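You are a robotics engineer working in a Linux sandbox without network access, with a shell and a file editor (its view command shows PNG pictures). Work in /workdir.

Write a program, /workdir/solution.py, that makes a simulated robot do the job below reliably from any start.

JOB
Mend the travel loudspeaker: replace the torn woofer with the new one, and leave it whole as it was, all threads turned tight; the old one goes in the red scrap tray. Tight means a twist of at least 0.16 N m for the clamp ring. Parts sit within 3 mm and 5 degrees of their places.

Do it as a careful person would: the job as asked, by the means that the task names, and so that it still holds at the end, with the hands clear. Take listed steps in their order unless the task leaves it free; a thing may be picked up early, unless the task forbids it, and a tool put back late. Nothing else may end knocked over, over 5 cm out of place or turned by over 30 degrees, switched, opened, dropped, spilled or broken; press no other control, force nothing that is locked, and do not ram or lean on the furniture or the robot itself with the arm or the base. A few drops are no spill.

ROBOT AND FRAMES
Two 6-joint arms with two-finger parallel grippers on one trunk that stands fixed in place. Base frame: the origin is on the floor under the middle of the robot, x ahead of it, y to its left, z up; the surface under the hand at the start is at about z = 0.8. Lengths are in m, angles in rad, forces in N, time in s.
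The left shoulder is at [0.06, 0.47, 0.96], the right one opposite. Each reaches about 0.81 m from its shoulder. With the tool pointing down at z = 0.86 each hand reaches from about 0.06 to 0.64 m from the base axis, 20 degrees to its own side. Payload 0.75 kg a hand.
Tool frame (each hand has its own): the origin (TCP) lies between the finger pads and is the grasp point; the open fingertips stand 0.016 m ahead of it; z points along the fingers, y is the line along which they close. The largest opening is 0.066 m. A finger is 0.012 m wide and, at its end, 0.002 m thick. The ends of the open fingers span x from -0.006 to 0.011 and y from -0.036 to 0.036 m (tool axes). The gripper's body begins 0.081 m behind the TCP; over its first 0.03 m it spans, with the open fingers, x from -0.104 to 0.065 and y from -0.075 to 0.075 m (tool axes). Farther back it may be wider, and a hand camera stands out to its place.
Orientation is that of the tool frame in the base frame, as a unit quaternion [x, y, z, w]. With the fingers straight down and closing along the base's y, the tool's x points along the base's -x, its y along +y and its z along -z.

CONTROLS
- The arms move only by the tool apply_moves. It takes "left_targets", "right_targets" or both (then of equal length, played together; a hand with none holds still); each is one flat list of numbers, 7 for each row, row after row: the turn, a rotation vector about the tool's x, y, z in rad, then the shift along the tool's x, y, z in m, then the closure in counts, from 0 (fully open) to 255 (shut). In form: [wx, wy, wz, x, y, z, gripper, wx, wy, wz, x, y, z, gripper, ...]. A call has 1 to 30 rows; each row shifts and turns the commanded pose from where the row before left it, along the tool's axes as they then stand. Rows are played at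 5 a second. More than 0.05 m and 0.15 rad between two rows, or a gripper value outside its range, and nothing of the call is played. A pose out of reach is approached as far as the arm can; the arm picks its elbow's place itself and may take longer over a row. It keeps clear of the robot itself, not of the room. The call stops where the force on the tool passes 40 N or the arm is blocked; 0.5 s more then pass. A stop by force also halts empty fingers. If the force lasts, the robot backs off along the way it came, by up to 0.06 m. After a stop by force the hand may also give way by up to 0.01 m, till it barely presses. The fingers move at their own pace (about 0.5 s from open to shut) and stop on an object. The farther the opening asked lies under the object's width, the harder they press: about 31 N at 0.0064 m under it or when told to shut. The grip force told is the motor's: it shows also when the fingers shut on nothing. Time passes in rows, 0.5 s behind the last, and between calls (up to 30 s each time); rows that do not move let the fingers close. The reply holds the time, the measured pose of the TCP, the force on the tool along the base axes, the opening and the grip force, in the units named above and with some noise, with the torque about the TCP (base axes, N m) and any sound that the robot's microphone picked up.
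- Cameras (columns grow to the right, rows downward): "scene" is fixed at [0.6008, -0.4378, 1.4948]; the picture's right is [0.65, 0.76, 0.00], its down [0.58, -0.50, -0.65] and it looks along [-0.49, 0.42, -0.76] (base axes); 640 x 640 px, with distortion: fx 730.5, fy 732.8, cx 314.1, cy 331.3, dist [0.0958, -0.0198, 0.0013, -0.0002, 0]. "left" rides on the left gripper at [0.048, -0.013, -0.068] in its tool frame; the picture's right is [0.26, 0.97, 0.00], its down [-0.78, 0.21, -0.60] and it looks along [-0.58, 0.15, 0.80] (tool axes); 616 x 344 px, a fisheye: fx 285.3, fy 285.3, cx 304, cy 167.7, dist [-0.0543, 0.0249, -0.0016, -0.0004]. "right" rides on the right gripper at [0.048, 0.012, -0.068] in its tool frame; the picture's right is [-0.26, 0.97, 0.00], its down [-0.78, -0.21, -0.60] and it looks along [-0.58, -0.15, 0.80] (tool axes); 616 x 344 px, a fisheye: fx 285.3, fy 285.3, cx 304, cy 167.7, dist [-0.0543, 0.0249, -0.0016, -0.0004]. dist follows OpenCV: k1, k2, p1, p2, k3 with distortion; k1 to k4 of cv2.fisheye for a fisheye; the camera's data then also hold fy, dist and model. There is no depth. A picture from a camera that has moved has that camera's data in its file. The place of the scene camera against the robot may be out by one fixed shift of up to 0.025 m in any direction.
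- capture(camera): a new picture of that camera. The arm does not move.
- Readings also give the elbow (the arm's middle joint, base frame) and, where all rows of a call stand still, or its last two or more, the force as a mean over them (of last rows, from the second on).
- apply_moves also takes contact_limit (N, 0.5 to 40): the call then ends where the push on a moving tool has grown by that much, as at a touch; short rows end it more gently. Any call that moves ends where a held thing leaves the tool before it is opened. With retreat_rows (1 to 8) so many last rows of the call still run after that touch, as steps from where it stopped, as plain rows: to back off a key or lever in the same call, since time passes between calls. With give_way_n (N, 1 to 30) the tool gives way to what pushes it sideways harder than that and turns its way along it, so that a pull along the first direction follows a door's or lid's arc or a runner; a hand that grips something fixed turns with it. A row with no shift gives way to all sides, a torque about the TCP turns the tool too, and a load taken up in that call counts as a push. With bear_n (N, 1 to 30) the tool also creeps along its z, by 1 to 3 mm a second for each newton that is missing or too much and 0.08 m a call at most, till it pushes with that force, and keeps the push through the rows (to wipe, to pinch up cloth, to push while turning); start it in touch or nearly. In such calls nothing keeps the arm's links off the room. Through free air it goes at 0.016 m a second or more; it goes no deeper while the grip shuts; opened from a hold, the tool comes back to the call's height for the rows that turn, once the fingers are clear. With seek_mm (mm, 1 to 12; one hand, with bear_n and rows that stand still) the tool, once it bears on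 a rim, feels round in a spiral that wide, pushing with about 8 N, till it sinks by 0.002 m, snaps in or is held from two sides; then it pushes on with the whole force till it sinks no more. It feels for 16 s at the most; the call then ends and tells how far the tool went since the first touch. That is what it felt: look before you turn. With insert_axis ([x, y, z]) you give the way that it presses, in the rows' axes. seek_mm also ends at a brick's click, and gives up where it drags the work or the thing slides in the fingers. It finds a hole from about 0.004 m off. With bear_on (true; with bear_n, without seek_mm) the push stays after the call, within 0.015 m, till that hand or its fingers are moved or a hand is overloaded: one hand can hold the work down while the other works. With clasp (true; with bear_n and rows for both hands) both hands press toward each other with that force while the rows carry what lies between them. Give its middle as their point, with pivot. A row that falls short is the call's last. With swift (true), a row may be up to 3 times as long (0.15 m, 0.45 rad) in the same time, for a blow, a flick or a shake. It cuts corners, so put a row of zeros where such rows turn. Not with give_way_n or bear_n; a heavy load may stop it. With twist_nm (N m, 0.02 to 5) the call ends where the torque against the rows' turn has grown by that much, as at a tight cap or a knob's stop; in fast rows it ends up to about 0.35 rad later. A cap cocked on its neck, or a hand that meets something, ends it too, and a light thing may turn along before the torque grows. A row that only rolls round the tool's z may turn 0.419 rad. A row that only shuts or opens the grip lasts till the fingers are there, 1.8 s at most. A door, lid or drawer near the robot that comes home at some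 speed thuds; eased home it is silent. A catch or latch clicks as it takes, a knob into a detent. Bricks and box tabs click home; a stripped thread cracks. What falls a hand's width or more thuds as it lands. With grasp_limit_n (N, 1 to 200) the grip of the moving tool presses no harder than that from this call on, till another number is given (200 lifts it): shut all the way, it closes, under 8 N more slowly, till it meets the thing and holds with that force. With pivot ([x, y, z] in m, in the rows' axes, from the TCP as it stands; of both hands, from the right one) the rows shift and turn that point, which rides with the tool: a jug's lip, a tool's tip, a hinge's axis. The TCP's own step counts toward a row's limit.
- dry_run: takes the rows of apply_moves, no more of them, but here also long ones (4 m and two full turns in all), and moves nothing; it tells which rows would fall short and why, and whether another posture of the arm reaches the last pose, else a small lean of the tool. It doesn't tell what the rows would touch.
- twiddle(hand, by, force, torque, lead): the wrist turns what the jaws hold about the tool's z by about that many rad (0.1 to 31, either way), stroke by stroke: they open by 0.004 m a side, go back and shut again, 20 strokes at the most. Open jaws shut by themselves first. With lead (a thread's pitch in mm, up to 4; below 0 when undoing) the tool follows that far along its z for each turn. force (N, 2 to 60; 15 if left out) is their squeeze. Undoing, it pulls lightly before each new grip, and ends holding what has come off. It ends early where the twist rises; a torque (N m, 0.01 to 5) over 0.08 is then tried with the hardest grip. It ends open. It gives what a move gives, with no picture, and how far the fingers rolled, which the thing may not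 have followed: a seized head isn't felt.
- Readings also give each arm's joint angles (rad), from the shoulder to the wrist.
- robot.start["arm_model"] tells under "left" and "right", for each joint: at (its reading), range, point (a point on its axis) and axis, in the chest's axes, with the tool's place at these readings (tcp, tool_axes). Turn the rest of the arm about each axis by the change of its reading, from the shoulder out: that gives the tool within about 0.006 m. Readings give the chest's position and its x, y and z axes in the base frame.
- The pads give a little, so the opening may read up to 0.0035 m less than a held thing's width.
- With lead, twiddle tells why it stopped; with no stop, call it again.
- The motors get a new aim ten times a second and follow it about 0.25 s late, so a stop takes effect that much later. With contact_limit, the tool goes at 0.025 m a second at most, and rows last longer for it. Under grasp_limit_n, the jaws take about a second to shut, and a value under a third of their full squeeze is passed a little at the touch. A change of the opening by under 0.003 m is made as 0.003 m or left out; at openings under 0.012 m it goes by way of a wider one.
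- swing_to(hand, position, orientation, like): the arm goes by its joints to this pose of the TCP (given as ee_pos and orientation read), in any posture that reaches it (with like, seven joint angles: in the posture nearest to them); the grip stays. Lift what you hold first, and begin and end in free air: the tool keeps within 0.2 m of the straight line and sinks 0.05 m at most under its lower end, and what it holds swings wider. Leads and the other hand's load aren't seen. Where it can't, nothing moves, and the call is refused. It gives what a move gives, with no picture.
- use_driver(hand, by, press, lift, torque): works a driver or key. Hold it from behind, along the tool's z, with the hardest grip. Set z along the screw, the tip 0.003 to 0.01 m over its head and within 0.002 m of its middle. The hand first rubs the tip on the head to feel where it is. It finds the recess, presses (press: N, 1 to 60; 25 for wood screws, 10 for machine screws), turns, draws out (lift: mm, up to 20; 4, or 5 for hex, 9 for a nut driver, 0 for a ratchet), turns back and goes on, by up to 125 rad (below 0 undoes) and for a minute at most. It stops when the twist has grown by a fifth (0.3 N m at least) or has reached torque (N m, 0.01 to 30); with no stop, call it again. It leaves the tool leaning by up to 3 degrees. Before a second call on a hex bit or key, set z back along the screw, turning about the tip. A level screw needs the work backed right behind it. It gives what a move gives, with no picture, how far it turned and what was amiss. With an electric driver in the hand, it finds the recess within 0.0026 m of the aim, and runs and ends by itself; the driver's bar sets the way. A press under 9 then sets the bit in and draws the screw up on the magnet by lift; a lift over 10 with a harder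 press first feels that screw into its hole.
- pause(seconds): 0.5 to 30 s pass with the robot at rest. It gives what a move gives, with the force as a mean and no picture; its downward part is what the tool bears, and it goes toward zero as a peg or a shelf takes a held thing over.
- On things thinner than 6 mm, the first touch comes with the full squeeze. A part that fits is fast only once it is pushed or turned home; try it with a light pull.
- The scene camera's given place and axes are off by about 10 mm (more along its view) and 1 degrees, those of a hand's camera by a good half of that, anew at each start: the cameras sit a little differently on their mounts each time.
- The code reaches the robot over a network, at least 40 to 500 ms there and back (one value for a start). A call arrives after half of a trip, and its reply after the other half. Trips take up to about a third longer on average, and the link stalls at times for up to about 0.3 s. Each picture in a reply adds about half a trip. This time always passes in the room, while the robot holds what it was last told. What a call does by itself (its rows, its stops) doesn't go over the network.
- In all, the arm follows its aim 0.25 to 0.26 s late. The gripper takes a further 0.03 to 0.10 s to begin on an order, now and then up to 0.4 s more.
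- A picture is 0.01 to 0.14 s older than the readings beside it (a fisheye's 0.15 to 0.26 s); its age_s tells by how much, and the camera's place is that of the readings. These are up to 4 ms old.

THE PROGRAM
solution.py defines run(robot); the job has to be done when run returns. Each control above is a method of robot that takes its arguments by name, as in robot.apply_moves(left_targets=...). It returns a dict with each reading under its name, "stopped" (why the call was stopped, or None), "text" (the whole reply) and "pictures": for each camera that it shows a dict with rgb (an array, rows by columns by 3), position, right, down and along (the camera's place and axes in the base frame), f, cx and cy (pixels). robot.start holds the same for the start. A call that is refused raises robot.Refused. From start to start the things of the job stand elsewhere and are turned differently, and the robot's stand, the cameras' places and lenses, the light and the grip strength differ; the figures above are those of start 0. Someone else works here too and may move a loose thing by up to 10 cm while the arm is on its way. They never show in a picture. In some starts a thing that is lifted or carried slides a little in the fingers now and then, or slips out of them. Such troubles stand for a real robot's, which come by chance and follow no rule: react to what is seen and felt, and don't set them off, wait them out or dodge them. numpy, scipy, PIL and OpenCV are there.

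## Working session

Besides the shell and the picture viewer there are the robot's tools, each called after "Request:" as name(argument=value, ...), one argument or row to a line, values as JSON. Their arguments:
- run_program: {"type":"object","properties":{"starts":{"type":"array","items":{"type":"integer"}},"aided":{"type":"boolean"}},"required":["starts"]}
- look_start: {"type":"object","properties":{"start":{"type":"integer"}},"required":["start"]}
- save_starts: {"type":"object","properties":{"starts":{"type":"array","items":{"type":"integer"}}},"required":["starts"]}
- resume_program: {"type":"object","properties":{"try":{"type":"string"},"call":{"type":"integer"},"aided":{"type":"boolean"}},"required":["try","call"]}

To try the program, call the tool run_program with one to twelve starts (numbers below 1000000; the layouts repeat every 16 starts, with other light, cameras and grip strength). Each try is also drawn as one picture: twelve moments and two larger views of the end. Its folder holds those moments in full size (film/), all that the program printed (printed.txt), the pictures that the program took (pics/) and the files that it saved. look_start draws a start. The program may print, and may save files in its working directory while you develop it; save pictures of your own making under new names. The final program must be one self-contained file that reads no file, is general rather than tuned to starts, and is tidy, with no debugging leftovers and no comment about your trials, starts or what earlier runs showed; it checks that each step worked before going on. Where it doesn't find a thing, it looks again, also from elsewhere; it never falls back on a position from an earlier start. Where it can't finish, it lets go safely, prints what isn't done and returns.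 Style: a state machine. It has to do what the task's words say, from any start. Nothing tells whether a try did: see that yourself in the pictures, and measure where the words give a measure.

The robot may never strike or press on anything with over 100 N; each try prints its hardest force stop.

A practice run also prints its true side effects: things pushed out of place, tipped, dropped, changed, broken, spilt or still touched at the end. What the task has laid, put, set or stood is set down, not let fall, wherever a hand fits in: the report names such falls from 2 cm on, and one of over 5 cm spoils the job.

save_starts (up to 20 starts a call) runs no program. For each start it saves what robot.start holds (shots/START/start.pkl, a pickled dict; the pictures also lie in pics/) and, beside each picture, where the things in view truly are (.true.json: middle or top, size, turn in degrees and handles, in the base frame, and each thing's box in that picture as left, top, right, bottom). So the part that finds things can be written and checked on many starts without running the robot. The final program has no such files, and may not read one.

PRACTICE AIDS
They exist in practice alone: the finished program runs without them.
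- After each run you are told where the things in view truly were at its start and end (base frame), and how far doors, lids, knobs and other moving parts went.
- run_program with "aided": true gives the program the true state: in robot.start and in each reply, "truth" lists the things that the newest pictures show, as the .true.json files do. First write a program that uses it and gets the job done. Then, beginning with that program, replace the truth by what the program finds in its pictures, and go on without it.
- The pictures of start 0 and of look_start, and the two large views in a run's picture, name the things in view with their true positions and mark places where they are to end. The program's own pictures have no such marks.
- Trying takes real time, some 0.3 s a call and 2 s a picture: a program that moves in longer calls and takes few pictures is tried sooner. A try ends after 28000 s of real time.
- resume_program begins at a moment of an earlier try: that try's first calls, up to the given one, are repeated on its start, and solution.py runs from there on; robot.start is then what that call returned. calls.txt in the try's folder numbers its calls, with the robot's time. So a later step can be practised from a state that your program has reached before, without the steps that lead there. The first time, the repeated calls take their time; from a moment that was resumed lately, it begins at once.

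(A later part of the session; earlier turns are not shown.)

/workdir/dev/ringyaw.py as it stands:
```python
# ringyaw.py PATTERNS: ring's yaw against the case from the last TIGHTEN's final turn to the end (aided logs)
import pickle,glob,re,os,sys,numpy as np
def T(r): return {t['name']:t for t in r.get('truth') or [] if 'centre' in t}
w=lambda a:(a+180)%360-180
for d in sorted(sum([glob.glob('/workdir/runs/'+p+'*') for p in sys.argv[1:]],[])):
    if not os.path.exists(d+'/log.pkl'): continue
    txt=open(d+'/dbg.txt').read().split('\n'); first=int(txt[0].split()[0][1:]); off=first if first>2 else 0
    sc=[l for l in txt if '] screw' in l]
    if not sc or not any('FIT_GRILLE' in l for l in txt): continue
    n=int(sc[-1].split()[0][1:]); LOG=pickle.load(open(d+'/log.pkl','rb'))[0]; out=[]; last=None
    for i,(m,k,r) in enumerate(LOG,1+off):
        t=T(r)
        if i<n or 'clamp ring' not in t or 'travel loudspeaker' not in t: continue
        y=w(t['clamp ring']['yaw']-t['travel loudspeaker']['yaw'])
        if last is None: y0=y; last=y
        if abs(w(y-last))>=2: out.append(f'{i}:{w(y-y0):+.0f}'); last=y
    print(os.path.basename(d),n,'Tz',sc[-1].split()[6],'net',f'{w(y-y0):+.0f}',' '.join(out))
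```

Request:
run_program(
  starts=[63,64,65,66,67,68,73,77,78,79,70,72],
  aided=true,
)

```text
start 63: the program ran to its end; ended at 694 s after 432 calls; force stops 0; side effects: none; picture: runs/093_start63/film.png
truly, at the start (base frame, m): travel loudspeaker middle [0.357, -0.253, 0.824], turned -103.0 degrees; new woofer middle [0.253, -0.205, 0.812], turned 77.0 degrees; clamp ring middle [0.364, -0.223, 0.851], turned -103.0 degrees; round grille middle [0.364, -0.223, 0.852], turned -103.0 degrees; torn woofer middle [0.364, -0.223, 0.843], turned -103.0 degrees; red scrap tray top [0.335, 0.01, 0.804], turned -33.0 degrees; screw tray middle [0.55, -0.455, 0.804], turned -90.0 degrees; battery link middle [0.574, -0.489, 0.804], turned -82.0 degrees; right-channel speaker middle [0.652, -0.442, 0.805], turned -90.0 degrees; port board middle [0.682, -0.592, 0.817], turned -90.0 degrees
truly, at the end (base frame, m): travel loudspeaker middle [0.355, -0.249, 0.824], turned -105.0 degrees; new woofer middle [0.363, -0.219, 0.843], turned 58.0 degrees; clamp ring middle [0.363, -0.219, 0.851], turned 4.0 degrees; round grille middle [0.363, -0.219, 0.852], turned -103.0 degrees; torn woofer middle [0.336, 0.012, 0.816], turned -90.0 degrees; red scrap tray top [0.335, 0.01, 0.804], turned -33.0 degrees; screw tray middle [0.55, -0.455, 0.804], turned -90.0 degrees; battery link middle [0.574, -0.489, 0.804], turned -82.0 degrees; right-channel speaker middle [0.652, -0.442, 0.805], turned -90.0 degrees; port board middle [0.682, -0.592, 0.817], turned -90.0 degrees; laptop middle [0.613, -0.75, 0.813], turned -90.0 degrees
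truly, parts that move: glue drying box power key slides from 0 (shut) to 2 (open) mm: -0 at the start, -0 to -0 on the way, -0 at the end
The loudspeaker is mended.

start 64: the program ran to its end; ended at 674 s after 432 calls; force stops 0; side effects: none; picture: runs/093_start64/film.png
truly, at the start (base frame, m): travel loudspeaker middle [0.365, -0.234, 0.824], turned -85.0 degrees; new woofer middle [0.265, -0.139, 0.812], turned -158.0 degrees; clamp ring middle [0.362, -0.203, 0.851], turned -85.0 degrees; round grille middle [0.362, -0.203, 0.852], turned -85.0 degrees; torn woofer middle [0.362, -0.203, 0.843], turned -85.0 degrees; red scrap tray top [0.319, 0.005, 0.804], turned -20.0 degrees; scrap tray middle [0.319, 0.005, 0.812], turned -20.0 degrees; index card middle [0.54, 0.115, 0.801], turned 0.0 degrees; screw tray middle [0.55, -0.455, 0.804], turned -90.0 degrees; fault note middle [0.61, -0.03, 0.802], turned -82.0 degrees; battery link middle [0.574, -0.489, 0.804], turned -82.0 degrees; bottom cover middle [0.601, -0.15, 0.802], turned -88.0 degrees; rubber stamp middle [0.645, 0.085, 0.833], turned -90.0 degrees; right-channel speaker middle [0.652, -0.442, 0.805], turned -90.0 degrees
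truly, at the end (base frame, m): travel loudspeaker middle [0.353, -0.207, 0.824], turned -84.0 degrees; new woofer middle [0.35, -0.177, 0.843], turned -179.0 degrees; clamp ring middle [0.35, -0.177, 0.851], turned -83.0 degrees; round grille middle [0.35, -0.177, 0.852], turned -84.0 degrees; torn woofer middle [0.319, 0.005, 0.816], turned -58.0 degrees; red scrap tray top [0.319, 0.005, 0.804], turned -20.0 degrees; screw tray middle [0.55, -0.455, 0.804], turned -90.0 degrees; battery link middle [0.574, -0.489, 0.804], turned -82.0 degrees; right-channel speaker middle [0.652, -0.442, 0.805], turned -90.0 degrees; port board middle [0.682, -0.592, 0.817], turned -90.0 degrees; laptop middle [0.613, -0.75, 0.813], turned -90.0 degrees
truly, parts that move: glue drying box power key slides from 0 (shut) to 2 (open) mm: -0 at the start, -0 to -0 on the way, -0 at the end
The loudspeaker is mended.

start 65: the program ran to its end; ended at 693 s after 392 calls; force stops 0; side effects: none; picture: runs/093_start65/film.png
truly, at the start (base frame, m): travel loudspeaker middle [0.316, -0.037, 0.824], turned -57.0 degrees; new woofer middle [0.266, -0.24, 0.812], turned 141.0 degrees; clamp ring middle [0.299, -0.011, 0.851], turned -57.0 degrees; round grille middle [0.299, -0.011, 0.852], turned -57.0 degrees; torn woofer middle [0.299, -0.011, 0.843], turned -57.0 degrees; red scrap tray top [0.29, 0.14, 0.804], turned -87.0 degrees; scrap tray middle [0.29, 0.14, 0.812], turned -87.0 degrees; index card middle [0.54, 0.165, 0.801], turned 0.0 degrees; rubber stamp middle [0.645, 0.135, 0.833], turned -90.0 degrees; fault note middle [0.61, 0.02, 0.802], turned -82.0 degrees; bottom cover middle [0.601, -0.1, 0.802], turned -88.0 degrees
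truly, at the end (base frame, m): travel loudspeaker middle [0.315, -0.037, 0.824], turned -57.0 degrees; new woofer middle [0.299, -0.011, 0.843], turned 149.0 degrees; clamp ring middle [0.298, -0.011, 0.851], turned -25.0 degrees; round grille middle [0.298, -0.011, 0.852], turned -56.0 degrees; torn woofer middle [0.292, 0.138, 0.816], turned -59.0 degrees; red scrap tray top [0.291, 0.139, 0.804], turned -87.0 degrees; screw tray middle [0.55, -0.405, 0.804], turned -90.0 degrees; battery link middle [0.574, -0.439, 0.804], turned -82.0 degrees; right-channel speaker middle [0.652, -0.392, 0.805], turned -90.0 degrees; laptop middle [0.613, -0.7, 0.813], turned -90.0 degrees; port board middle [0.682, -0.542, 0.817], turned -90.0 degrees; scrap tray middle [0.291, 0.139, 0.812], turned -87.0 degrees; laptop lid middle [0.611, -0.7, 0.802], turned to -0.0 degrees (shut 0.0, open 125.0); index card middle [0.54, 0.165, 0.801], turned 0.0 degrees
truly, parts that move: laptop lid turns from 0 (shut) to 125 (open) degrees: -0 at the start, -0 to -0 on the way, -0 at the end; glue drying box power key slides from 0 (shut) to 2 (open) mm: -0 at the start, -0 to -0 on the way, -0 at the end
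The loudspeaker is mended.

start 66: the program ran to its end; ended at 668 s after 397 calls; force stops 0; side effects: none; picture: runs/093_start66/film.png
truly, at the start (base frame, m): travel loudspeaker middle [0.403, -0.09, 0.824], turned -89.0 degrees; new woofer middle [0.324, -0.035, 0.812], turned -145.0 degrees; clamp ring middle [0.403, -0.059, 0.851], turned -89.0 degrees; round grille middle [0.403, -0.059, 0.852], turned -89.0 degrees; torn woofer middle [0.403, -0.059, 0.843], turned -89.0 degrees; red scrap tray top [0.32, 0.127, 0.804], turned 135.0 degrees; scrap tray middle [0.32, 0.127, 0.812], turned 135.0 degrees; index card middle [0.59, 0.215, 0.801], turned 0.0 degrees
truly, at the end (base frame, m): travel loudspeaker middle [0.401, -0.089, 0.824], turned -90.0 degrees; new woofer middle [0.401, -0.058, 0.843], turned -145.0 degrees; clamp ring middle [0.401, -0.058, 0.851], turned 31.0 degrees; round grille middle [0.401, -0.058, 0.852], turned -89.0 degrees; torn woofer middle [0.32, 0.124, 0.816], turned 30.0 degrees; red scrap tray top [0.32, 0.127, 0.804], turned 135.0 degrees; screw tray middle [0.6, -0.355, 0.804], turned -90.0 degrees; battery link middle [0.624, -0.389, 0.804], turned -82.0 degrees; laptop middle [0.663, -0.65, 0.813], turned -90.0 degrees; scrap tray middle [0.32, 0.127, 0.812], turned 135.0 degrees; index card middle [0.59, 0.215, 0.801], turned 0.0 degrees; laptop lid middle [0.661, -0.65, 0.802], turned to -0.0 degrees (shut 0.0, open 125.0); right-channel speaker middle [0.702, -0.342, 0.805], turned -90.0 degrees; port board middle [0.732, -0.492, 0.817], turned -90.0 degrees
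truly, parts that move: laptop lid turns from 0 (shut) to 125 (open) degrees: -0 at the start, -0 to -0 on the way, -0 at the end; glue drying box power key slides from 0 (shut) to 2 (open) mm: -0 at the start, -0 to -0 on the way, -0 at the end
The loudspeaker is mended.

start 67: the program ran to its end; ended at 768 s after 408 calls; force stops 0; side effects: none; picture: runs/093_start67/film.png
truly, at the start (base frame, m): travel loudspeaker middle [0.392, 0.09, 0.824], turned -43.0 degrees; new woofer middle [0.422, -0.028, 0.812], turned -83.0 degrees; clamp ring middle [0.369, 0.111, 0.851], turned -43.0 degrees; round grille middle [0.369, 0.111, 0.852], turned -43.0 degrees; torn woofer middle [0.369, 0.111, 0.843], turned -43.0 degrees; red scrap tray top [0.34, 0.24, 0.804], turned -87.0 degrees; scrap tray middle [0.34, 0.24, 0.812], turned -87.0 degrees; index card middle [0.59, 0.265, 0.801], turned 0.0 degrees; bottom cover middle [0.651, 0.0, 0.802], turned -88.0 degrees; rubber stamp middle [0.695, 0.235, 0.833], turned -90.0 degrees; fault note middle [0.66, 0.12, 0.802], turned -82.0 degrees; screw tray middle [0.6, -0.305, 0.804], turned -90.0 degrees; ink pad middle [0.75, 0.295, 0.805], turned -90.0 degrees
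truly, at the end (base frame, m): travel loudspeaker middle [0.39, 0.089, 0.824], turned -46.0 degrees; new woofer middle [0.368, 0.11, 0.843], turned -5.0 degrees; clamp ring middle [0.368, 0.111, 0.851], turned 26.0 degrees; round grille middle [0.368, 0.111, 0.852], turned -45.0 degrees; torn woofer middle [0.342, 0.239, 0.816], turned -31.0 degrees; red scrap tray top [0.341, 0.239, 0.804], turned -87.0 degrees; scrap tray middle [0.341, 0.239, 0.812], turned -87.0 degrees; screw tray middle [0.6, -0.305, 0.804], turned -90.0 degrees; battery link middle [0.624, -0.339, 0.804], turned -82.0 degrees; laptop middle [0.663, -0.6, 0.813], turned -90.0 degrees; index card middle [0.59, 0.265, 0.801], turned 0.0 degrees; board screw middle [0.614, -0.278, 0.805], turned -50.0 degrees; board screw middle [0.63, -0.282, 0.805], turned 30.0 degrees; board screw middle [0.614, -0.259, 0.805], turned -90.0 degrees; laptop lid middle [0.661, -0.6, 0.802], turned to -0.0 degrees (shut 0.0, open 125.0); board screw middle [0.63, -0.263, 0.805], turned -10.0 degrees
truly, parts that move: laptop lid turns from 0 (shut) to 125 (open) degrees: -0 at the start, -0 to -0 on the way, -0 at the end; glue drying box power key slides from 0 (shut) to 2 (open) mm: -0 at the start, -0 to -0 on the way, -0 at the end
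The loudspeaker is mended.

start 68: the program ran to its end; ended at 749 s after 451 calls; force stops 0; side effects: none; picture: runs/093_start68/film.png
truly, at the start (base frame, m): travel loudspeaker middle [0.527, 0.093, 0.824], turned -115.0 degrees; new woofer middle [0.39, -0.08, 0.812], turned -119.0 degrees; clamp ring middle [0.54, 0.121, 0.851], turned -115.0 degrees; round grille middle [0.54, 0.121, 0.852], turned -115.0 degrees; torn woofer middle [0.54, 0.121, 0.843], turned -115.0 degrees; red scrap tray top [0.44, 0.24, 0.804], turned -87.0 degrees; scrap tray middle [0.44, 0.24, 0.812], turned -87.0 degrees
truly, at the end (base frame, m): travel loudspeaker middle [0.526, 0.093, 0.824], turned -118.0 degrees; new woofer middle [0.541, 0.12, 0.843], turned -89.0 degrees; clamp ring middle [0.54, 0.12, 0.851], turned -45.0 degrees; round grille middle [0.54, 0.12, 0.852], turned -118.0 degrees; torn woofer middle [0.442, 0.239, 0.816], turned 0.0 degrees; red scrap tray top [0.44, 0.24, 0.804], turned -87.0 degrees; scrap tray middle [0.44, 0.24, 0.812], turned -87.0 degrees
truly, parts that move: glue drying box power key slides from 0 (shut) to 2 (open) mm: -0 at the start, -0 to -0 on the way, -0 at the end
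The loudspeaker is mended.

start 73: the program ran to its end; ended at 710 s after 440 calls; force stops 0; side effects: none; picture: runs/093_start73/film.png
truly, at the start (base frame, m): travel loudspeaker middle [0.503, 0.066, 0.824], turned -94.0 degrees; new woofer middle [0.41, -0.142, 0.812], turned 23.0 degrees; clamp ring middle [0.505, 0.097, 0.851], turned -94.0 degrees; round grille middle [0.505, 0.097, 0.852], turned -94.0 degrees; torn woofer middle [0.505, 0.097, 0.843], turned -94.0 degrees; red scrap tray top [0.39, 0.19, 0.804], turned -87.0 degrees; scrap tray middle [0.39, 0.19, 0.812], turned -87.0 degrees; bottom cover middle [0.701, -0.05, 0.802], turned -88.0 degrees; index card middle [0.64, 0.215, 0.801], turned 0.0 degrees
truly, at the end (base frame, m): travel loudspeaker middle [0.49, 0.079, 0.824], turned -94.0 degrees; new woofer middle [0.492, 0.11, 0.843], turned 162.0 degrees; clamp ring middle [0.492, 0.11, 0.851], turned 19.0 degrees; round grille middle [0.492, 0.11, 0.852], turned -93.0 degrees; torn woofer middle [0.389, 0.189, 0.816], turned -60.0 degrees; red scrap tray top [0.39, 0.19, 0.804], turned -87.0 degrees; scrap tray middle [0.39, 0.19, 0.812], turned -87.0 degrees; screw tray middle [0.65, -0.355, 0.804], turned -90.0 degrees; battery link middle [0.674, -0.389, 0.804], turned -82.0 degrees; laptop middle [0.713, -0.65, 0.813], turned -90.0 degrees
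truly, parts that move: glue drying box power key slides from 0 (shut) to 2 (open) mm: -0 at the start, -0 to -0 on the way, -0 at the end
The loudspeaker is mended.

start 77: the program ran to its end; ended at 749 s after 437 calls; force stops 0; side effects: none; picture: runs/093_start77/film.png
truly, at the start (base frame, m): travel loudspeaker middle [0.495, -0.091, 0.824], turned -46.0 degrees; new woofer middle [0.378, -0.041, 0.812], turned 29.0 degrees; clamp ring middle [0.474, -0.068, 0.851], turned -46.0 degrees; round grille middle [0.474, -0.068, 0.852], turned -46.0 degrees; torn woofer middle [0.474, -0.068, 0.843], turned -46.0 degrees; red scrap tray top [0.475, 0.15, 0.804], turned 71.0 degrees; scrap tray middle [0.475, 0.15, 0.812], turned 71.0 degrees; index card middle [0.69, 0.215, 0.801], turned 0.0 degrees
truly, at the end (base frame, m): travel loudspeaker middle [0.485, -0.098, 0.824], turned -42.0 degrees; new woofer middle [0.463, -0.077, 0.843], turned -8.0 degrees; clamp ring middle [0.462, -0.077, 0.851], turned 35.0 degrees; round grille middle [0.462, -0.077, 0.852], turned -43.0 degrees; torn woofer middle [0.476, 0.146, 0.816], turned 34.0 degrees; red scrap tray top [0.476, 0.15, 0.804], turned 71.0 degrees; scrap tray middle [0.476, 0.15, 0.812], turned 71.0 degrees; screw tray middle [0.7, -0.355, 0.804], turned -90.0 degrees
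put the new woofer in: the new woofer is not where it was
The loudspeaker is mended.

start 78: the program ran to its end; ended at 746 s after 458 calls; force stops 0; side effects: none; picture: runs/093_start78/film.png
truly, at the start (base frame, m): travel loudspeaker middle [0.432, 0.021, 0.824], turned -139.0 degrees; new woofer middle [0.494, -0.107, 0.812], turned -63.0 degrees; clamp ring middle [0.456, 0.042, 0.851], turned -139.0 degrees; round grille middle [0.456, 0.042, 0.852], turned -139.0 degrees; torn woofer middle [0.456, 0.042, 0.843], turned -139.0 degrees; red scrap tray top [0.39, 0.24, 0.804], turned -87.0 degrees; scrap tray middle [0.39, 0.24, 0.812], turned -87.0 degrees
truly, at the end (base frame, m): travel loudspeaker middle [0.422, 0.04, 0.824], turned -135.0 degrees; new woofer middle [0.444, 0.061, 0.843], turned -79.0 degrees; clamp ring middle [0.444, 0.062, 0.851], turned -33.0 degrees; round grille middle [0.444, 0.062, 0.852], turned -135.0 degrees; torn woofer middle [0.395, 0.237, 0.816], turned -121.0 degrees; red scrap tray top [0.391, 0.239, 0.804], turned -87.0 degrees; scrap tray middle [0.391, 0.239, 0.812], turned -87.0 degrees; screw tray middle [0.65, -0.305, 0.804], turned -90.0 degrees; battery link middle [0.674, -0.339, 0.804], turned -82.0 degrees; laptop middle [0.713, -0.6, 0.813], turned -90.0 degrees; index card middle [0.64, 0.265, 0.801], turned 0.0 degrees
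truly, parts that move: glue drying box power key slides from 0 (shut) to 2 (open) mm: -0 at the start, -0 to -0 on the way, -0 at the end
The loudspeaker is mended.

start 79: the program ran to its end; ended at 720 s after 436 calls; force stops 0; side effects: none; picture: runs/093_start79/film.png
truly, at the start (base frame, m): travel loudspeaker middle [0.357, -0.253, 0.824], turned -103.0 degrees; new woofer middle [0.253, -0.205, 0.812], turned 77.0 degrees; clamp ring middle [0.364, -0.223, 0.851], turned -103.0 degrees; round grille middle [0.364, -0.223, 0.852], turned -103.0 degrees; torn woofer middle [0.364, -0.223, 0.843], turned -103.0 degrees; red scrap tray top [0.335, 0.01, 0.804], turned -33.0 degrees; screw tray middle [0.55, -0.455, 0.804], turned -90.0 degrees; battery link middle [0.574, -0.489, 0.804], turned -82.0 degrees; right-channel speaker middle [0.652, -0.442, 0.805], turned -90.0 degrees
truly, at the end (base frame, m): travel loudspeaker middle [0.355, -0.247, 0.824], turned -105.0 degrees; new woofer middle [0.363, -0.218, 0.843], turned 65.0 degrees; clamp ring middle [0.363, -0.217, 0.851], turned -1.0 degrees; round grille middle [0.363, -0.217, 0.852], turned -103.0 degrees; torn woofer middle [0.336, 0.011, 0.816], turned -89.0 degrees; red scrap tray top [0.335, 0.01, 0.804], turned -33.0 degrees; screw tray middle [0.55, -0.455, 0.804], turned -90.0 degrees; battery link middle [0.574, -0.489, 0.804], turned -82.0 degrees; right-channel speaker middle [0.652, -0.442, 0.805], turned -90.0 degrees; port board middle [0.682, -0.592, 0.817], turned -90.0 degrees; laptop middle [0.613, -0.75, 0.813], turned -90.0 degrees
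truly, parts that move: glue drying box power key slides from 0 (shut) to 2 (open) mm: -0 at the start, -0 to -0 on the way, -0 at the end
The loudspeaker is mended.

start 70: the program ran to its end; ended at 730 s after 401 calls; force stops 0; side effects: none; picture: runs/093_start70/film.png
truly, at the start (base frame, m): travel loudspeaker middle [0.36, -0.161, 0.824], turned -75.0 degrees; new woofer middle [0.262, -0.065, 0.812], turned 167.0 degrees; clamp ring middle [0.352, -0.132, 0.851], turned -75.0 degrees; round grille middle [0.352, -0.132, 0.852], turned -75.0 degrees; torn woofer middle [0.352, -0.132, 0.843], turned -75.0 degrees; red scrap tray top [0.326, 0.034, 0.804], turned 96.0 degrees; scrap tray middle [0.326, 0.034, 0.812], turned 96.0 degrees; screw tray middle [0.55, -0.355, 0.804], turned -90.0 degrees; battery link middle [0.574, -0.389, 0.804], turned -82.0 degrees; right-channel speaker middle [0.652, -0.342, 0.805], turned -90.0 degrees; port board middle [0.682, -0.492, 0.817], turned -90.0 degrees; laptop middle [0.613, -0.65, 0.813], turned -90.0 degrees; laptop lid middle [0.611, -0.65, 0.802], turned to -0.0 degrees (shut 0.0, open 125.0); flat driver middle [0.776, -0.404, 0.872], turned -90.0 degrees; cross driver middle [0.776, -0.367, 0.872], turned -90.0 degrees; index card middle [0.54, 0.215, 0.801], turned 0.0 degrees
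truly, at the end (base frame, m): travel loudspeaker middle [0.36, -0.162, 0.824], turned -76.0 degrees; new woofer middle [0.353, -0.132, 0.843], turned 143.0 degrees; clamp ring middle [0.353, -0.132, 0.851], turned -60.0 degrees; round grille middle [0.353, -0.132, 0.852], turned -75.0 degrees; torn woofer middle [0.327, 0.036, 0.816], turned -120.0 degrees; red scrap tray top [0.326, 0.035, 0.804], turned 96.0 degrees; screw tray middle [0.55, -0.355, 0.804], turned -90.0 degrees; laptop middle [0.613, -0.65, 0.813], turned -90.0 degrees; laptop lid middle [0.611, -0.65, 0.802], turned to -0.0 degrees (shut 0.0, open 125.0); port board middle [0.682, -0.492, 0.817], turned -90.0 degrees; index card middle [0.54, 0.215, 0.801], turned 0.0 degrees; right-channel speaker middle [0.652, -0.342, 0.805], turned -90.0 degrees; left-channel speaker middle [0.634, -0.703, 0.825], turned -59.0 degrees
truly, parts that move: laptop lid turns from 0 (shut) to 125 (open) degrees: -0 at the start, -0 to -0 on the way, -0 at the end; glue drying box power key slides from 0 (shut) to 2 (open) mm: -0 at the start, -0 to -0 on the way, -0 at the end
The loudspeaker is mended.

start 72: the program ran to its end; ended at 829 s after 432 calls; force stops 0; side effects: none; picture: runs/093_start72/film.png
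truly, at the start (base frame, m): travel loudspeaker middle [0.359, -0.045, 0.824], turned -19.0 degrees; new woofer middle [0.354, -0.183, 0.812], turned 61.0 degrees; clamp ring middle [0.33, -0.035, 0.851], turned -19.0 degrees; round grille middle [0.33, -0.035, 0.852], turned -19.0 degrees; torn woofer middle [0.33, -0.035, 0.843], turned -19.0 degrees; red scrap tray top [0.29, 0.19, 0.804], turned -87.0 degrees; scrap tray middle [0.29, 0.19, 0.812], turned -87.0 degrees; screw tray middle [0.55, -0.355, 0.804], turned -90.0 degrees; battery link middle [0.574, -0.389, 0.804], turned -82.0 degrees; bottom cover middle [0.601, -0.05, 0.802], turned -88.0 degrees; right-channel speaker middle [0.652, -0.342, 0.805], turned -90.0 degrees; index card middle [0.54, 0.215, 0.801], turned 0.0 degrees; fault note middle [0.61, 0.07, 0.802], turned -82.0 degrees
truly, at the end (base frame, m): travel loudspeaker middle [0.359, -0.045, 0.824], turned -19.0 degrees; new woofer middle [0.329, -0.035, 0.843], turned 73.0 degrees; clamp ring middle [0.329, -0.035, 0.851], turned 109.0 degrees; round grille middle [0.329, -0.035, 0.852], turned -18.0 degrees; torn woofer middle [0.292, 0.188, 0.816], turned -120.0 degrees; red scrap tray top [0.29, 0.19, 0.804], turned -87.0 degrees; screw tray middle [0.55, -0.355, 0.804], turned -90.0 degrees; battery link middle [0.574, -0.389, 0.804], turned -82.0 degrees; board screw middle [0.564, -0.309, 0.805], turned -90.0 degrees; board screw middle [0.58, -0.332, 0.805], turned 30.0 degrees; board screw middle [0.58, -0.313, 0.805], turned -10.0 degrees; scrap tray middle [0.29, 0.19, 0.812], turned -87.0 degrees; laptop middle [0.613, -0.65, 0.813], turned -90.0 degrees; index card middle [0.54, 0.215, 0.801], turned 0.0 degrees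; laptop lid middle [0.611, -0.65, 0.802], turned to -0.0 degrees (shut 0.0, open 125.0); right-channel speaker middle [0.652, -0.342, 0.805], turned -90.0 degrees
truly, parts that move: laptop lid turns from 0 (shut) to 125 (open) degrees: -0 at the start, -0 to -0 on the way, -0 at the end; glue drying box power key slides from 0 (shut) to 2 (open) mm: -0 at the start, -0 to -0 on the way, -0 at the end
set the clamp ring on its thread: the clamp ring is not where it was
The loudspeaker is mended.
```

```bash
cd /workdir; cp -r dev/src dev/src_v093; python3 dev/ramps.py 093; python3 dev/ringyaw.py 091 093 | awk '{print $1,$4,$6}' | tr '\n' ';'; python3 dev/kicks.py 091 093 | awk '$3>0' | cut -c1-250; grep -l Traceback runs/09[13]*/dbg.txt
```

```text
093/63 f0.04 25@1 30@4 12@4 26@6 35@8 spin 0
093/64 f0.02 23@2 20@4 31@7 32@9 31@11 32@14 spin 0
093/65 f0.06 25@1 31@3 32@6 3@10 6@12 33@14 42@13 spin 2
093/66 f0.06 21@0 7@3 31@5 31@7 6@10 9@13 39@13 45@13 spin 2
093/67 f0.04 17@1 25@3 9@4 5@4 27@5 5@8 7@11 31@12 35@14 44@15 spin 1
093/68 f0.01 23@1 24@4 26@6 33@9 spin 0
093/70 f0.03 4@2 6@5 13@7 34@9 33@11 44@11 36@11 spin 4
093/72 f0.02 2@2 21@4 24@7 4@10 26@12 29@14 32@17 spin 0
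093/73 f0.01 24@2 23@4 24@6 24@8 spin 0
093/77 f0.05 24@1 28@4 10@7 30@9 30@11 31@14 spin 0
093/78 f0.02 18@2 19@5 4@8 7@11 29@12 28@15 32@17 44@19 spin 0
093/79 f0.03 26@2 4@5 34@7 32@9 7@13 35@14 spin 0
091_start115 0.29 +0;091_start52 0.47 +0;091_start53 0.4 +0;091_start54 0.32 +0;091_start55 0.33 -1;091_start56 0.36 +0;091_start57 0.33 +0;091_start58 0.3 +0;091_start59 0.29 +0;091_start60 0.33 +0;091_start61 0.35 +0;091_start62 0.33 +0;093_start63 0.35 +0;093_start64 0.32 +0;093_start65 0.42 +0;093_start66 0.45 +1;093_start67 0.44 +0;093_start68 0.33 +0;093_start70 0.36 +0;093_start72 0.32 +1;093_start73 0.24 +0;093_start77 0.31 +0;093_start78 0.44 +0;093_start79 0.35 +3;
```

Request:
run_program(
  starts=[80,81,82,83,84,85,86,87,89,90,91,92],
  aided=true,
)

```text
start 80: the program ran to its end; ended at 708 s after 414 calls; force stops 0; side effects: none; picture: runs/094_start80/film.png
truly, at the start (base frame, m): travel loudspeaker middle [0.365, -0.234, 0.824], turned -85.0 degrees; new woofer middle [0.265, -0.139, 0.812], turned -158.0 degrees; clamp ring middle [0.362, -0.203, 0.851], turned -85.0 degrees; round grille middle [0.362, -0.203, 0.852], turned -85.0 degrees; torn woofer middle [0.362, -0.203, 0.843], turned -85.0 degrees; red scrap tray top [0.319, 0.005, 0.804], turned -20.0 degrees; scrap tray middle [0.319, 0.005, 0.812], turned -20.0 degrees; screw tray middle [0.55, -0.455, 0.804], turned -90.0 degrees; index card middle [0.54, 0.115, 0.801], turned 0.0 degrees; battery link middle [0.574, -0.489, 0.804], turned -82.0 degrees; fault note middle [0.61, -0.03, 0.802], turned -82.0 degrees; right-channel speaker middle [0.652, -0.442, 0.805], turned -90.0 degrees; bottom cover middle [0.601, -0.15, 0.802], turned -88.0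 degrees; rubber stamp middle [0.645, 0.085, 0.833], turned -90.0 degrees
truly, at the end (base frame, m): travel loudspeaker middle [0.354, -0.208, 0.824], turned -85.0 degrees; new woofer middle [0.352, -0.177, 0.843], turned 174.0 degrees; clamp ring middle [0.352, -0.177, 0.851], turned -35.0 degrees; round grille middle [0.352, -0.177, 0.852], turned -85.0 degrees; torn woofer middle [0.32, 0.005, 0.816], turned -60.0 degrees; red scrap tray top [0.319, 0.006, 0.804], turned -20.0 degrees; screw tray middle [0.55, -0.455, 0.804], turned -90.0 degrees; battery link middle [0.574, -0.489, 0.804], turned -82.0 degrees; right-channel speaker middle [0.652, -0.442, 0.805], turned -90.0 degrees; port board middle [0.682, -0.592, 0.817], turned -90.0 degrees; laptop middle [0.613, -0.75, 0.813], turned -90.0 degrees
truly, parts that move: glue drying box power key slides from 0 (shut) to 2 (open) mm: -0 at the start, -0 to -0 on the way, -0 at the end
The loudspeaker is mended.

start 81: the program ran to its end; ended at 666 s after 401 calls; force stops 0; side effects: none; picture: runs/094_start81/film.png
truly, at the start (base frame, m): travel loudspeaker middle [0.316, -0.037, 0.824], turned -57.0 degrees; new woofer middle [0.266, -0.24, 0.812], turned 141.0 degrees; clamp ring middle [0.299, -0.011, 0.851], turned -57.0 degrees; round grille middle [0.299, -0.011, 0.852], turned -57.0 degrees; torn woofer middle [0.299, -0.011, 0.843], turned -57.0 degrees; red scrap tray top [0.29, 0.14, 0.804], turned -87.0 degrees; scrap tray middle [0.29, 0.14, 0.812], turned -87.0 degrees; index card middle [0.54, 0.165, 0.801], turned 0.0 degrees; bottom cover middle [0.601, -0.1, 0.802], turned -88.0 degrees; fault note middle [0.61, 0.02, 0.802], turned -82.0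 degrees; screw tray middle [0.55, -0.405, 0.804], turned -90.0 degrees; rubber stamp middle [0.645, 0.135, 0.833], turned -90.0 degrees; battery link middle [0.574, -0.439, 0.804], turned -82.0 degrees; right-channel speaker middle [0.652, -0.392, 0.805], turned -90.0 degrees; ink pad middle [0.7, 0.195, 0.805], turned -90.0 degrees
truly, at the end (base frame, m): travel loudspeaker middle [0.319, -0.039, 0.824], turned -52.0 degrees; new woofer middle [0.301, -0.015, 0.843], turned 141.0 degrees; clamp ring middle [0.3, -0.015, 0.851], turned 1.0 degrees; round grille middle [0.3, -0.015, 0.852], turned -52.0 degrees; torn woofer middle [0.292, 0.138, 0.816], turned -60.0 degrees; red scrap tray top [0.29, 0.139, 0.804], turned -87.0 degrees; screw tray middle [0.55, -0.405, 0.804], turned -90.0 degrees; battery link middle [0.574, -0.439, 0.804], turned -82.0 degrees; board screw middle [0.564, -0.378, 0.805], turned -50.0 degrees; board screw middle [0.564, -0.359, 0.805], turned -90.0 degrees; board screw middle [0.58, -0.382, 0.805], turned 30.0 degrees; board screw middle [0.58, -0.363, 0.805], turned -10.0 degrees; right-channel speaker middle [0.652, -0.392, 0.805], turned -90.0 degrees; laptop middle [0.613, -0.7, 0.813], turned -90.0 degrees; port board middle [0.682, -0.542, 0.817], turned -90.0 degrees; scrap tray middle [0.29, 0.139, 0.812], turned -87.0 degrees
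truly, parts that move: laptop lid turns from 0 (shut) to 125 (open) degrees: -0 at the start, -0 to -0 on the way, -0 at the end
The loudspeaker is mended.

start 82: the program ran to its end; ended at 663 s after 410 calls; force stops 0; side effects: none; picture: runs/094_start82/film.png
truly, at the start (base frame, m): travel loudspeaker middle [0.403, -0.09, 0.824], turned -89.0 degrees; new woofer middle [0.324, -0.035, 0.812], turned -145.0 degrees; clamp ring middle [0.403, -0.059, 0.851], turned -89.0 degrees; round grille middle [0.403, -0.059, 0.852], turned -89.0 degrees; torn woofer middle [0.403, -0.059, 0.843], turned -89.0 degrees; red scrap tray top [0.32, 0.127, 0.804], turned 135.0 degrees; scrap tray middle [0.32, 0.127, 0.812], turned 135.0 degrees; index card middle [0.59, 0.215, 0.801], turned 0.0 degrees; fault note middle [0.66, 0.07, 0.802], turned -82.0 degrees; bottom cover middle [0.651, -0.05, 0.802], turned -88.0 degrees; screw tray middle [0.6, -0.355, 0.804], turned -90.0 degrees; rubber stamp middle [0.695, 0.185, 0.833], turned -90.0 degrees; battery link middle [0.624, -0.389, 0.804], turned -82.0 degrees
truly, at the end (base frame, m): travel loudspeaker middle [0.402, -0.09, 0.824], turned -89.0 degrees; new woofer middle [0.402, -0.059, 0.843], turned -141.0 degrees; clamp ring middle [0.402, -0.059, 0.851], turned 50.0 degrees; round grille middle [0.402, -0.059, 0.852], turned -89.0 degrees; torn woofer middle [0.321, 0.129, 0.816], turned -151.0 degrees; red scrap tray top [0.32, 0.127, 0.804], turned 135.0 degrees; screw tray middle [0.6, -0.355, 0.804], turned -90.0 degrees; battery link middle [0.624, -0.389, 0.804], turned -82.0 degrees; laptop middle [0.663, -0.65, 0.813], turned -90.0 degrees; scrap tray middle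 [0.32, 0.127, 0.812], turned 135.0 degrees; index card middle [0.59, 0.215, 0.801], turned 0.0 degrees; laptop lid middle [0.661, -0.65, 0.802], turned to -0.0 degrees (shut 0.0, open 125.0); right-channel speaker middle [0.702, -0.342, 0.805], turned -90.0 degrees
truly, parts that move: laptop lid turns from 0 (shut) to 125 (open) degrees: -0 at the start, -0 to -0 on the way, -0 at the end; glue drying box power key slides from 0 (shut) to 2 (open) mm: -0 at the start, -0 to -0 on the way, -0 at the end
The loudspeaker is mended.

start 83: the program ran to its end; ended at 697 s after 434 calls; force stops 0; side effects: none; picture: runs/094_start83/film.png
truly, at the start (base frame, m): travel loudspeaker middle [0.392, 0.09, 0.824], turned -43.0 degrees; new woofer middle [0.422, -0.028, 0.812], turned -83.0 degrees; clamp ring middle [0.369, 0.111, 0.851], turned -43.0 degrees; round grille middle [0.369, 0.111, 0.852], turned -43.0 degrees; torn woofer middle [0.369, 0.111, 0.843], turned -43.0 degrees; red scrap tray top [0.34, 0.24, 0.804], turned -87.0 degrees; scrap tray middle [0.34, 0.24, 0.812], turned -87.0 degrees; bottom cover middle [0.651, 0.0, 0.802], turned -88.0 degrees; index card middle [0.59, 0.265, 0.801], turned 0.0 degrees; fault note middle [0.66, 0.12, 0.802], turned -82.0 degrees; screw tray middle [0.6, -0.305, 0.804], turned -90.0 degrees
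truly, at the end (base frame, m): travel loudspeaker middle [0.39, 0.09, 0.824], turned -48.0 degrees; new woofer middle [0.369, 0.112, 0.843], turned -4.0 degrees; clamp ring middle [0.369, 0.113, 0.851], turned 40.0 degrees; round grille middle [0.369, 0.113, 0.852], turned -48.0 degrees; torn woofer middle [0.341, 0.238, 0.816], turned -31.0 degrees; red scrap tray top [0.341, 0.24, 0.804], turned -87.0 degrees; scrap tray middle [0.341, 0.24, 0.812], turned -87.0 degrees; screw tray middle [0.6, -0.305, 0.804], turned -90.0 degrees; battery link middle [0.624, -0.339, 0.804], turned -82.0 degrees; laptop middle [0.663, -0.6, 0.813], turned -90.0 degrees; index card middle [0.59, 0.265, 0.801], turned 0.0 degrees; laptop lid middle [0.661, -0.6, 0.802], turned to -0.0 degrees (shut 0.0, open 125.0); port board middle [0.732, -0.442, 0.817], turned -90.0 degrees; left-channel speaker middle [0.684, -0.653, 0.825], turned -59.0 degrees
truly, parts that move: laptop lid turns from 0 (shut) to 125 (open) degrees: -0 at the start, -0 to -0 on the way, -0 at the end
put the new woofer in: the new woofer stands elsewhere than planned for
put the new woofer in: the new woofer stands elsewhere than planned for
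The loudspeaker is mended.

start 84: the program ran to its end; ended at 754 s after 425 calls; force stops 0; side effects: none; picture: runs/094_start84/film.png
truly, at the start (base frame, m): travel loudspeaker middle [0.527, 0.093, 0.824], turned -115.0 degrees; new woofer middle [0.39, -0.08, 0.812], turned -119.0 degrees; clamp ring middle [0.54, 0.121, 0.851], turned -115.0 degrees; round grille middle [0.54, 0.121, 0.852], turned -115.0 degrees; torn woofer middle [0.54, 0.121, 0.843], turned -115.0 degrees; red scrap tray top [0.44, 0.24, 0.804], turned -87.0 degrees; scrap tray middle [0.44, 0.24, 0.812], turned -87.0 degrees
truly, at the end (base frame, m): travel loudspeaker middle [0.528, 0.093, 0.824], turned -116.0 degrees; new woofer middle [0.542, 0.121, 0.843], turned -101.0 degrees; clamp ring middle [0.542, 0.121, 0.851], turned -86.0 degrees; round grille middle [0.542, 0.121, 0.852], turned 65.0 degrees; torn woofer middle [0.443, 0.239, 0.816], turned -96.0 degrees; red scrap tray top [0.441, 0.239, 0.804], turned -87.0 degrees; scrap tray middle [0.441, 0.239, 0.812], turned -87.0 degrees
truly, parts that move: glue drying box power key slides from 0 (shut) to 2 (open) mm: -0 at the start, -0 to -0 on the way, -0 at the end
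set the clamp ring on its thread: the clamp ring stands elsewhere than planned for
The loudspeaker is mended.

start 85: the program ran to its end; ended at 676 s after 408 calls; force stops 0; side effects: none; picture: runs/094_start85/film.png
truly, at the start (base frame, m): travel loudspeaker middle [0.327, -0.013, 0.824], turned -65.0 degrees; new woofer middle [0.236, -0.193, 0.812], turned -7.0 degrees; clamp ring middle [0.314, 0.015, 0.851], turned -65.0 degrees; round grille middle [0.314, 0.015, 0.852], turned -65.0 degrees; torn woofer middle [0.314, 0.015, 0.843], turned -65.0 degrees; red scrap tray top [0.29, 0.19, 0.804], turned -87.0 degrees; scrap tray middle [0.29, 0.19, 0.812], turned -87.0 degrees; index card middle [0.54, 0.215, 0.801], turned 0.0 degrees; fault note middle [0.61, 0.07, 0.802], turned -82.0 degrees; rubber stamp middle [0.645, 0.185, 0.833], turned -90.0 degrees; bottom cover middle [0.601, -0.05, 0.802], turned -88.0 degrees; screw tray middle [0.55, -0.355, 0.804], turned -90.0 degrees; ink pad middle [0.7, 0.245, 0.805], turned -90.0 degrees
truly, at the end (base frame, m): travel loudspeaker middle [0.326, -0.012, 0.824], turned -65.0 degrees; new woofer middle [0.312, 0.016, 0.843], turned -13.0 degrees; clamp ring middle [0.313, 0.016, 0.851], turned -96.0 degrees; round grille middle [0.313, 0.016, 0.852], turned -65.0 degrees; torn woofer middle [0.293, 0.187, 0.816], turned -30.0 degrees; red scrap tray top [0.29, 0.19, 0.804], turned -87.0 degrees; screw tray middle [0.55, -0.355, 0.804], turned -90.0 degrees; scrap tray middle [0.29, 0.19, 0.812], turned -87.0 degrees; laptop middle [0.613, -0.65, 0.813], turned -90.0 degrees; laptop lid middle [0.611, -0.65, 0.802], turned to -0.0 degrees (shut 0.0, open 125.0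); right-channel speaker middle [0.652, -0.342, 0.805], turned -90.0 degrees; port board middle [0.682, -0.492, 0.817], turned -90.0 degrees; index card middle [0.54, 0.215, 0.801], turned 0.0 degrees; left-channel speaker middle [0.634, -0.703, 0.825], turned -59.0 degrees
truly, parts that move: laptop lid turns from 0 (shut) to 125 (open) degrees: -0 at the start, -0 to -0 on the way, -0 at the end; glue drying box power key slides from 0 (shut) to 2 (open) mm: -0 at the start, -0 to -0 on the way, -0 at the end
The loudspeaker is mended.

start 86: the program ran to its end; ended at 702 s after 399 calls; force stops 0; side effects: none; picture: runs/094_start86/film.png
truly, at the start (base frame, m): travel loudspeaker middle [0.36, -0.161, 0.824], turned -75.0 degrees; new woofer middle [0.262, -0.065, 0.812], turned 167.0 degrees; clamp ring middle [0.352, -0.132, 0.851], turned -75.0 degrees; round grille middle [0.352, -0.132, 0.852], turned -75.0 degrees; torn woofer middle [0.352, -0.132, 0.843], turned -75.0 degrees; red scrap tray top [0.326, 0.034, 0.804], turned 96.0 degrees; scrap tray middle [0.326, 0.034, 0.812], turned 96.0 degrees; index card middle [0.54, 0.215, 0.801], turned 0.0 degrees; fault note middle [0.61, 0.07, 0.802], turned -82.0 degrees; bottom cover middle [0.601, -0.05, 0.802], turned -88.0 degrees; rubber stamp middle [0.645, 0.185, 0.833], turned -90.0 degrees; screw tray middle [0.55, -0.355, 0.804], turned -90.0 degrees
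truly, at the end (base frame, m): travel loudspeaker middle [0.359, -0.162, 0.824], turned -73.0 degrees; new woofer middle [0.351, -0.132, 0.843], turned 127.0 degrees; clamp ring middle [0.35, -0.132, 0.851], turned -66.0 degrees; round grille middle [0.35, -0.132, 0.852], turned -74.0 degrees; torn woofer middle [0.327, 0.036, 0.816], turned -59.0 degrees; red scrap tray top [0.326, 0.034, 0.804], turned 96.0 degrees; screw tray middle [0.55, -0.355, 0.804], turned -90.0 degrees; battery link middle [0.574, -0.389, 0.804], turned -82.0 degrees; laptop middle [0.613, -0.65, 0.813], turned -90.0 degrees; laptop lid middle [0.611, -0.65, 0.802], turned to -0.0 degrees (shut 0.0, open 125.0); index card middle [0.54, 0.215, 0.801], turned 0.0 degrees; port board middle [0.682, -0.492, 0.817], turned -90.0 degrees; right-channel speaker middle [0.652, -0.342, 0.805], turned -90.0 degrees; left-channel speaker middle [0.634, -0.703, 0.825], turned -59.0 degrees
truly, parts that move: laptop lid turns from 0 (shut) to 125 (open) degrees: -0 at the start, -0 to -0 on the way, -0 at the end
The loudspeaker is mended.

start 87: the program ran to its end; ended at 752 s after 403 calls; force stops 0; side effects: none; picture: runs/094_start87/film.png
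truly, at the start (base frame, m): travel loudspeaker middle [0.281, -0.079, 0.824], turned -51.0 degrees; new woofer middle [0.247, -0.197, 0.812], turned 12.0 degrees; clamp ring middle [0.261, -0.055, 0.851], turned -51.0 degrees; round grille middle [0.261, -0.055, 0.852], turned -51.0 degrees; torn woofer middle [0.262, -0.055, 0.843], turned -51.0 degrees; red scrap tray top [0.29, 0.14, 0.804], turned -87.0 degrees; scrap tray middle [0.29, 0.14, 0.812], turned -87.0 degrees; index card middle [0.54, 0.165, 0.801], turned 0.0 degrees; fault note middle [0.61, 0.02, 0.802], turned -82.0 degrees; rubber stamp middle [0.645, 0.135, 0.833], turned -90.0 degrees; bottom cover middle [0.601, -0.1, 0.802], turned -88.0 degrees; ink pad middle [0.7, 0.195, 0.805], turned -90.0 degrees
truly, at the end (base frame, m): travel loudspeaker middle [0.281, -0.08, 0.824], turned -53.0 degrees; new woofer middle [0.262, -0.054, 0.843], turned 23.0 degrees; clamp ring middle [0.262, -0.055, 0.851], turned -7.0 degrees; round grille middle [0.262, -0.055, 0.852], turned -52.0 degrees; torn woofer middle [0.292, 0.139, 0.816], turned -119.0 degrees; red scrap tray top [0.29, 0.14, 0.804], turned -87.0 degrees; screw tray middle [0.55, -0.405, 0.804], turned -90.0 degrees; battery link middle [0.574, -0.439, 0.804], turned -82.0 degrees; right-channel speaker middle [0.652, -0.392, 0.805], turned -90.0 degrees; laptop middle [0.613, -0.7, 0.813], turned -90.0 degrees; port board middle [0.682, -0.542, 0.817], turned -90.0 degrees; scrap tray middle [0.29, 0.14, 0.812], turned -87.0 degrees; laptop lid middle [0.611, -0.7, 0.802], turned to -0.0 degrees (shut 0.0, open 125.0); index card middle [0.54, 0.165, 0.801], turned 0.0 degrees
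truly, parts that move: laptop lid turns from 0 (shut) to 125 (open) degrees: -0 at the start, -0 to -0 on the way, -0 at the end; glue drying box power key slides from 0 (shut) to 2 (open) mm: -0 at the start, -0 to -0 on the way, -0 at the end
The loudspeaker is mended.

start 89: the program ran to its end; ended at 739 s after 430 calls; force stops 0; side effects: none; picture: runs/094_start89/film.png
truly, at the start (base frame, m): travel loudspeaker middle [0.503, 0.066, 0.824], turned -94.0 degrees; new woofer middle [0.41, -0.142, 0.812], turned 23.0 degrees; clamp ring middle [0.505, 0.097, 0.851], turned -94.0 degrees; round grille middle [0.505, 0.097, 0.852], turned -94.0 degrees; torn woofer middle [0.505, 0.097, 0.843], turned -94.0 degrees; red scrap tray top [0.39, 0.19, 0.804], turned -87.0 degrees; scrap tray middle [0.39, 0.19, 0.812], turned -87.0 degrees; index card middle [0.64, 0.215, 0.801], turned 0.0 degrees; rubber stamp middle [0.745, 0.185, 0.833], turned -90.0 degrees; bottom cover middle [0.701, -0.05, 0.802], turned -88.0 degrees; fault note middle [0.71, 0.07, 0.802], turned -82.0 degrees
truly, at the end (base frame, m): travel loudspeaker middle [0.489, 0.079, 0.824], turned -95.0 degrees; new woofer middle [0.492, 0.109, 0.843], turned 11.0 degrees; clamp ring middle [0.491, 0.109, 0.851], turned 7.0 degrees; round grille middle [0.491, 0.109, 0.852], turned -95.0 degrees; torn woofer middle [0.394, 0.188, 0.816], turned -60.0 degrees; red scrap tray top [0.391, 0.189, 0.804], turned -87.0 degrees; scrap tray middle [0.391, 0.189, 0.812], turned -87.0 degrees; screw tray middle [0.65, -0.355, 0.804], turned -90.0 degrees; laptop middle [0.713, -0.65, 0.813], turned -90.0 degrees
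truly, parts that move: glue drying box power key slides from 0 (shut) to 2 (open) mm: -0 at the start, -0 to -0 on the way, -0 at the end
The loudspeaker is mended.

start 90: the program ran to its end; ended at 695 s after 389 calls; force stops 0; side effects: none; picture: runs/094_start90/film.png
truly, at the start (base frame, m): travel loudspeaker middle [0.297, -0.164, 0.824], turned -97.0 degrees; new woofer middle [0.456, -0.228, 0.812], turned 34.0 degrees; clamp ring middle [0.3, -0.133, 0.851], turned -97.0 degrees; round grille middle [0.3, -0.133, 0.852], turned -97.0 degrees; torn woofer middle [0.3, -0.133, 0.843], turned -97.0 degrees; red scrap tray top [0.427, -0.083, 0.804], turned 130.0 degrees; scrap tray middle [0.427, -0.083, 0.812], turned 130.0 degrees
truly, at the end (base frame, m): travel loudspeaker middle [0.297, -0.164, 0.824], turned -97.0 degrees; new woofer middle [0.301, -0.133, 0.843], turned 56.0 degrees; clamp ring middle [0.301, -0.133, 0.851], turned -115.0 degrees; round grille middle [0.301, -0.133, 0.852], turned -96.0 degrees; torn woofer middle [0.427, -0.084, 0.816], turned -89.0 degrees; red scrap tray top [0.427, -0.083, 0.804], turned 130.0 degrees; screw tray middle [0.6, -0.505, 0.804], turned -90.0 degrees; battery link middle [0.624, -0.539, 0.804], turned -82.0 degrees; right-channel speaker middle [0.702, -0.492, 0.805], turned -90.0 degrees
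truly, parts that move: glue drying box power key slides from 0 (shut) to 2 (open) mm: -0 at the start, -0 to -0 on the way, -0 at the end
The loudspeaker is mended.

start 91: the program ran to its end; ended at 670 s after 388 calls; force stops 0; side effects: none; picture: runs/094_start91/film.png
truly, at the start (base frame, m): travel loudspeaker middle [0.324, 0.084, 0.824], turned -91.0 degrees; new woofer middle [0.441, 0.09, 0.812], turned 146.0 degrees; clamp ring middle [0.324, 0.115, 0.851], turned -91.0 degrees; round grille middle [0.324, 0.115, 0.852], turned -91.0 degrees; torn woofer middle [0.324, 0.115, 0.843], turned -91.0 degrees; red scrap tray top [0.34, 0.24, 0.804], turned -87.0 degrees; scrap tray middle [0.34, 0.24, 0.812], turned -87.0 degrees; index card middle [0.59, 0.265, 0.801], turned 0.0 degrees
truly, at the end (base frame, m): travel loudspeaker middle [0.323, 0.084, 0.824], turned -92.0 degrees; new woofer middle [0.324, 0.115, 0.843], turned 124.0 degrees; clamp ring middle [0.324, 0.115, 0.851], turned 10.0 degrees; round grille middle [0.324, 0.115, 0.852], turned -91.0 degrees; torn woofer middle [0.342, 0.24, 0.816], turned -60.0 degrees; red scrap tray top [0.34, 0.24, 0.804], turned -87.0 degrees; scrap tray middle [0.34, 0.24, 0.812], turned -87.0 degrees; screw tray middle [0.6, -0.305, 0.804], turned -90.0 degrees; laptop middle [0.663, -0.6, 0.813], turned -90.0 degrees; battery link middle [0.624, -0.339, 0.804], turned -82.0 degrees; index card middle [0.59, 0.265, 0.801], turned 0.0 degrees; board screw middle [0.614, -0.278, 0.805], turned -50.0 degrees; board screw middle [0.63, -0.282, 0.805], turned 30.0 degrees; laptop lid middle [0.661, -0.6, 0.802], turned to -0.0 degrees (shut 0.0, open 125.0); left-channel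 speaker middle [0.684, -0.653, 0.825], turned -59.0 degrees
truly, parts that move: laptop lid turns from 0 (shut) to 125 (open) degrees: -0 at the start, -0 to -0 on the way, -0 at the end; glue drying box power key slides from 0 (shut) to 2 (open) mm: -0 at the start, -0 to -0 on the way, -0 at the end
The loudspeaker is mended.

start 92: the program ran to its end; ended at 686 s after 398 calls; force stops 0; side effects: none; picture: runs/094_start92/film.png
truly, at the start (base frame, m): travel loudspeaker middle [0.349, -0.016, 0.824], turned -83.0 degrees; new woofer middle [0.248, 0.019, 0.812], turned 157.0 degrees; clamp ring middle [0.345, 0.015, 0.851], turned -83.0 degrees; round grille middle [0.345, 0.015, 0.852], turned -83.0 degrees; torn woofer middle [0.345, 0.015, 0.843], turned -83.0 degrees; red scrap tray top [0.34, 0.14, 0.804], turned -87.0 degrees; scrap tray middle [0.34, 0.14, 0.812], turned -87.0 degrees; index card middle [0.59, 0.165, 0.801], turned 0.0 degrees; rubber stamp middle [0.695, 0.135, 0.833], turned -90.0 degrees; bottom cover middle [0.651, -0.1, 0.802], turned -88.0 degrees; fault note middle [0.66, 0.02, 0.802], turned -82.0 degrees; ink pad middle [0.75, 0.195, 0.805], turned -90.0 degrees
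truly, at the end (base frame, m): travel loudspeaker middle [0.348, -0.016, 0.824], turned -82.0 degrees; new woofer middle [0.343, 0.015, 0.843], turned 104.0 degrees; clamp ring middle [0.343, 0.015, 0.851], turned 9.0 degrees; round grille middle [0.343, 0.015, 0.852], turned -82.0 degrees; torn woofer middle [0.342, 0.138, 0.816], turned -59.0 degrees; red scrap tray top [0.342, 0.138, 0.804], turned -87.0 degrees; screw tray middle [0.6, -0.405, 0.804], turned -90.0 degrees; battery link middle [0.624, -0.439, 0.804], turned -82.0 degrees; scrap tray middle [0.342, 0.138, 0.812], turned -87.0 degrees; right-channel speaker middle [0.702, -0.392, 0.805], turned -90.0 degrees; laptop middle [0.663, -0.7, 0.813], turned -90.0 degrees; port board middle [0.732, -0.542, 0.817], turned -90.0 degrees
truly, parts that move: glue drying box power key slides from 0 (shut) to 2 (open) mm: -0 at the start, -0 to -0 on the way, -0 at the end
The loudspeaker is mended.
```

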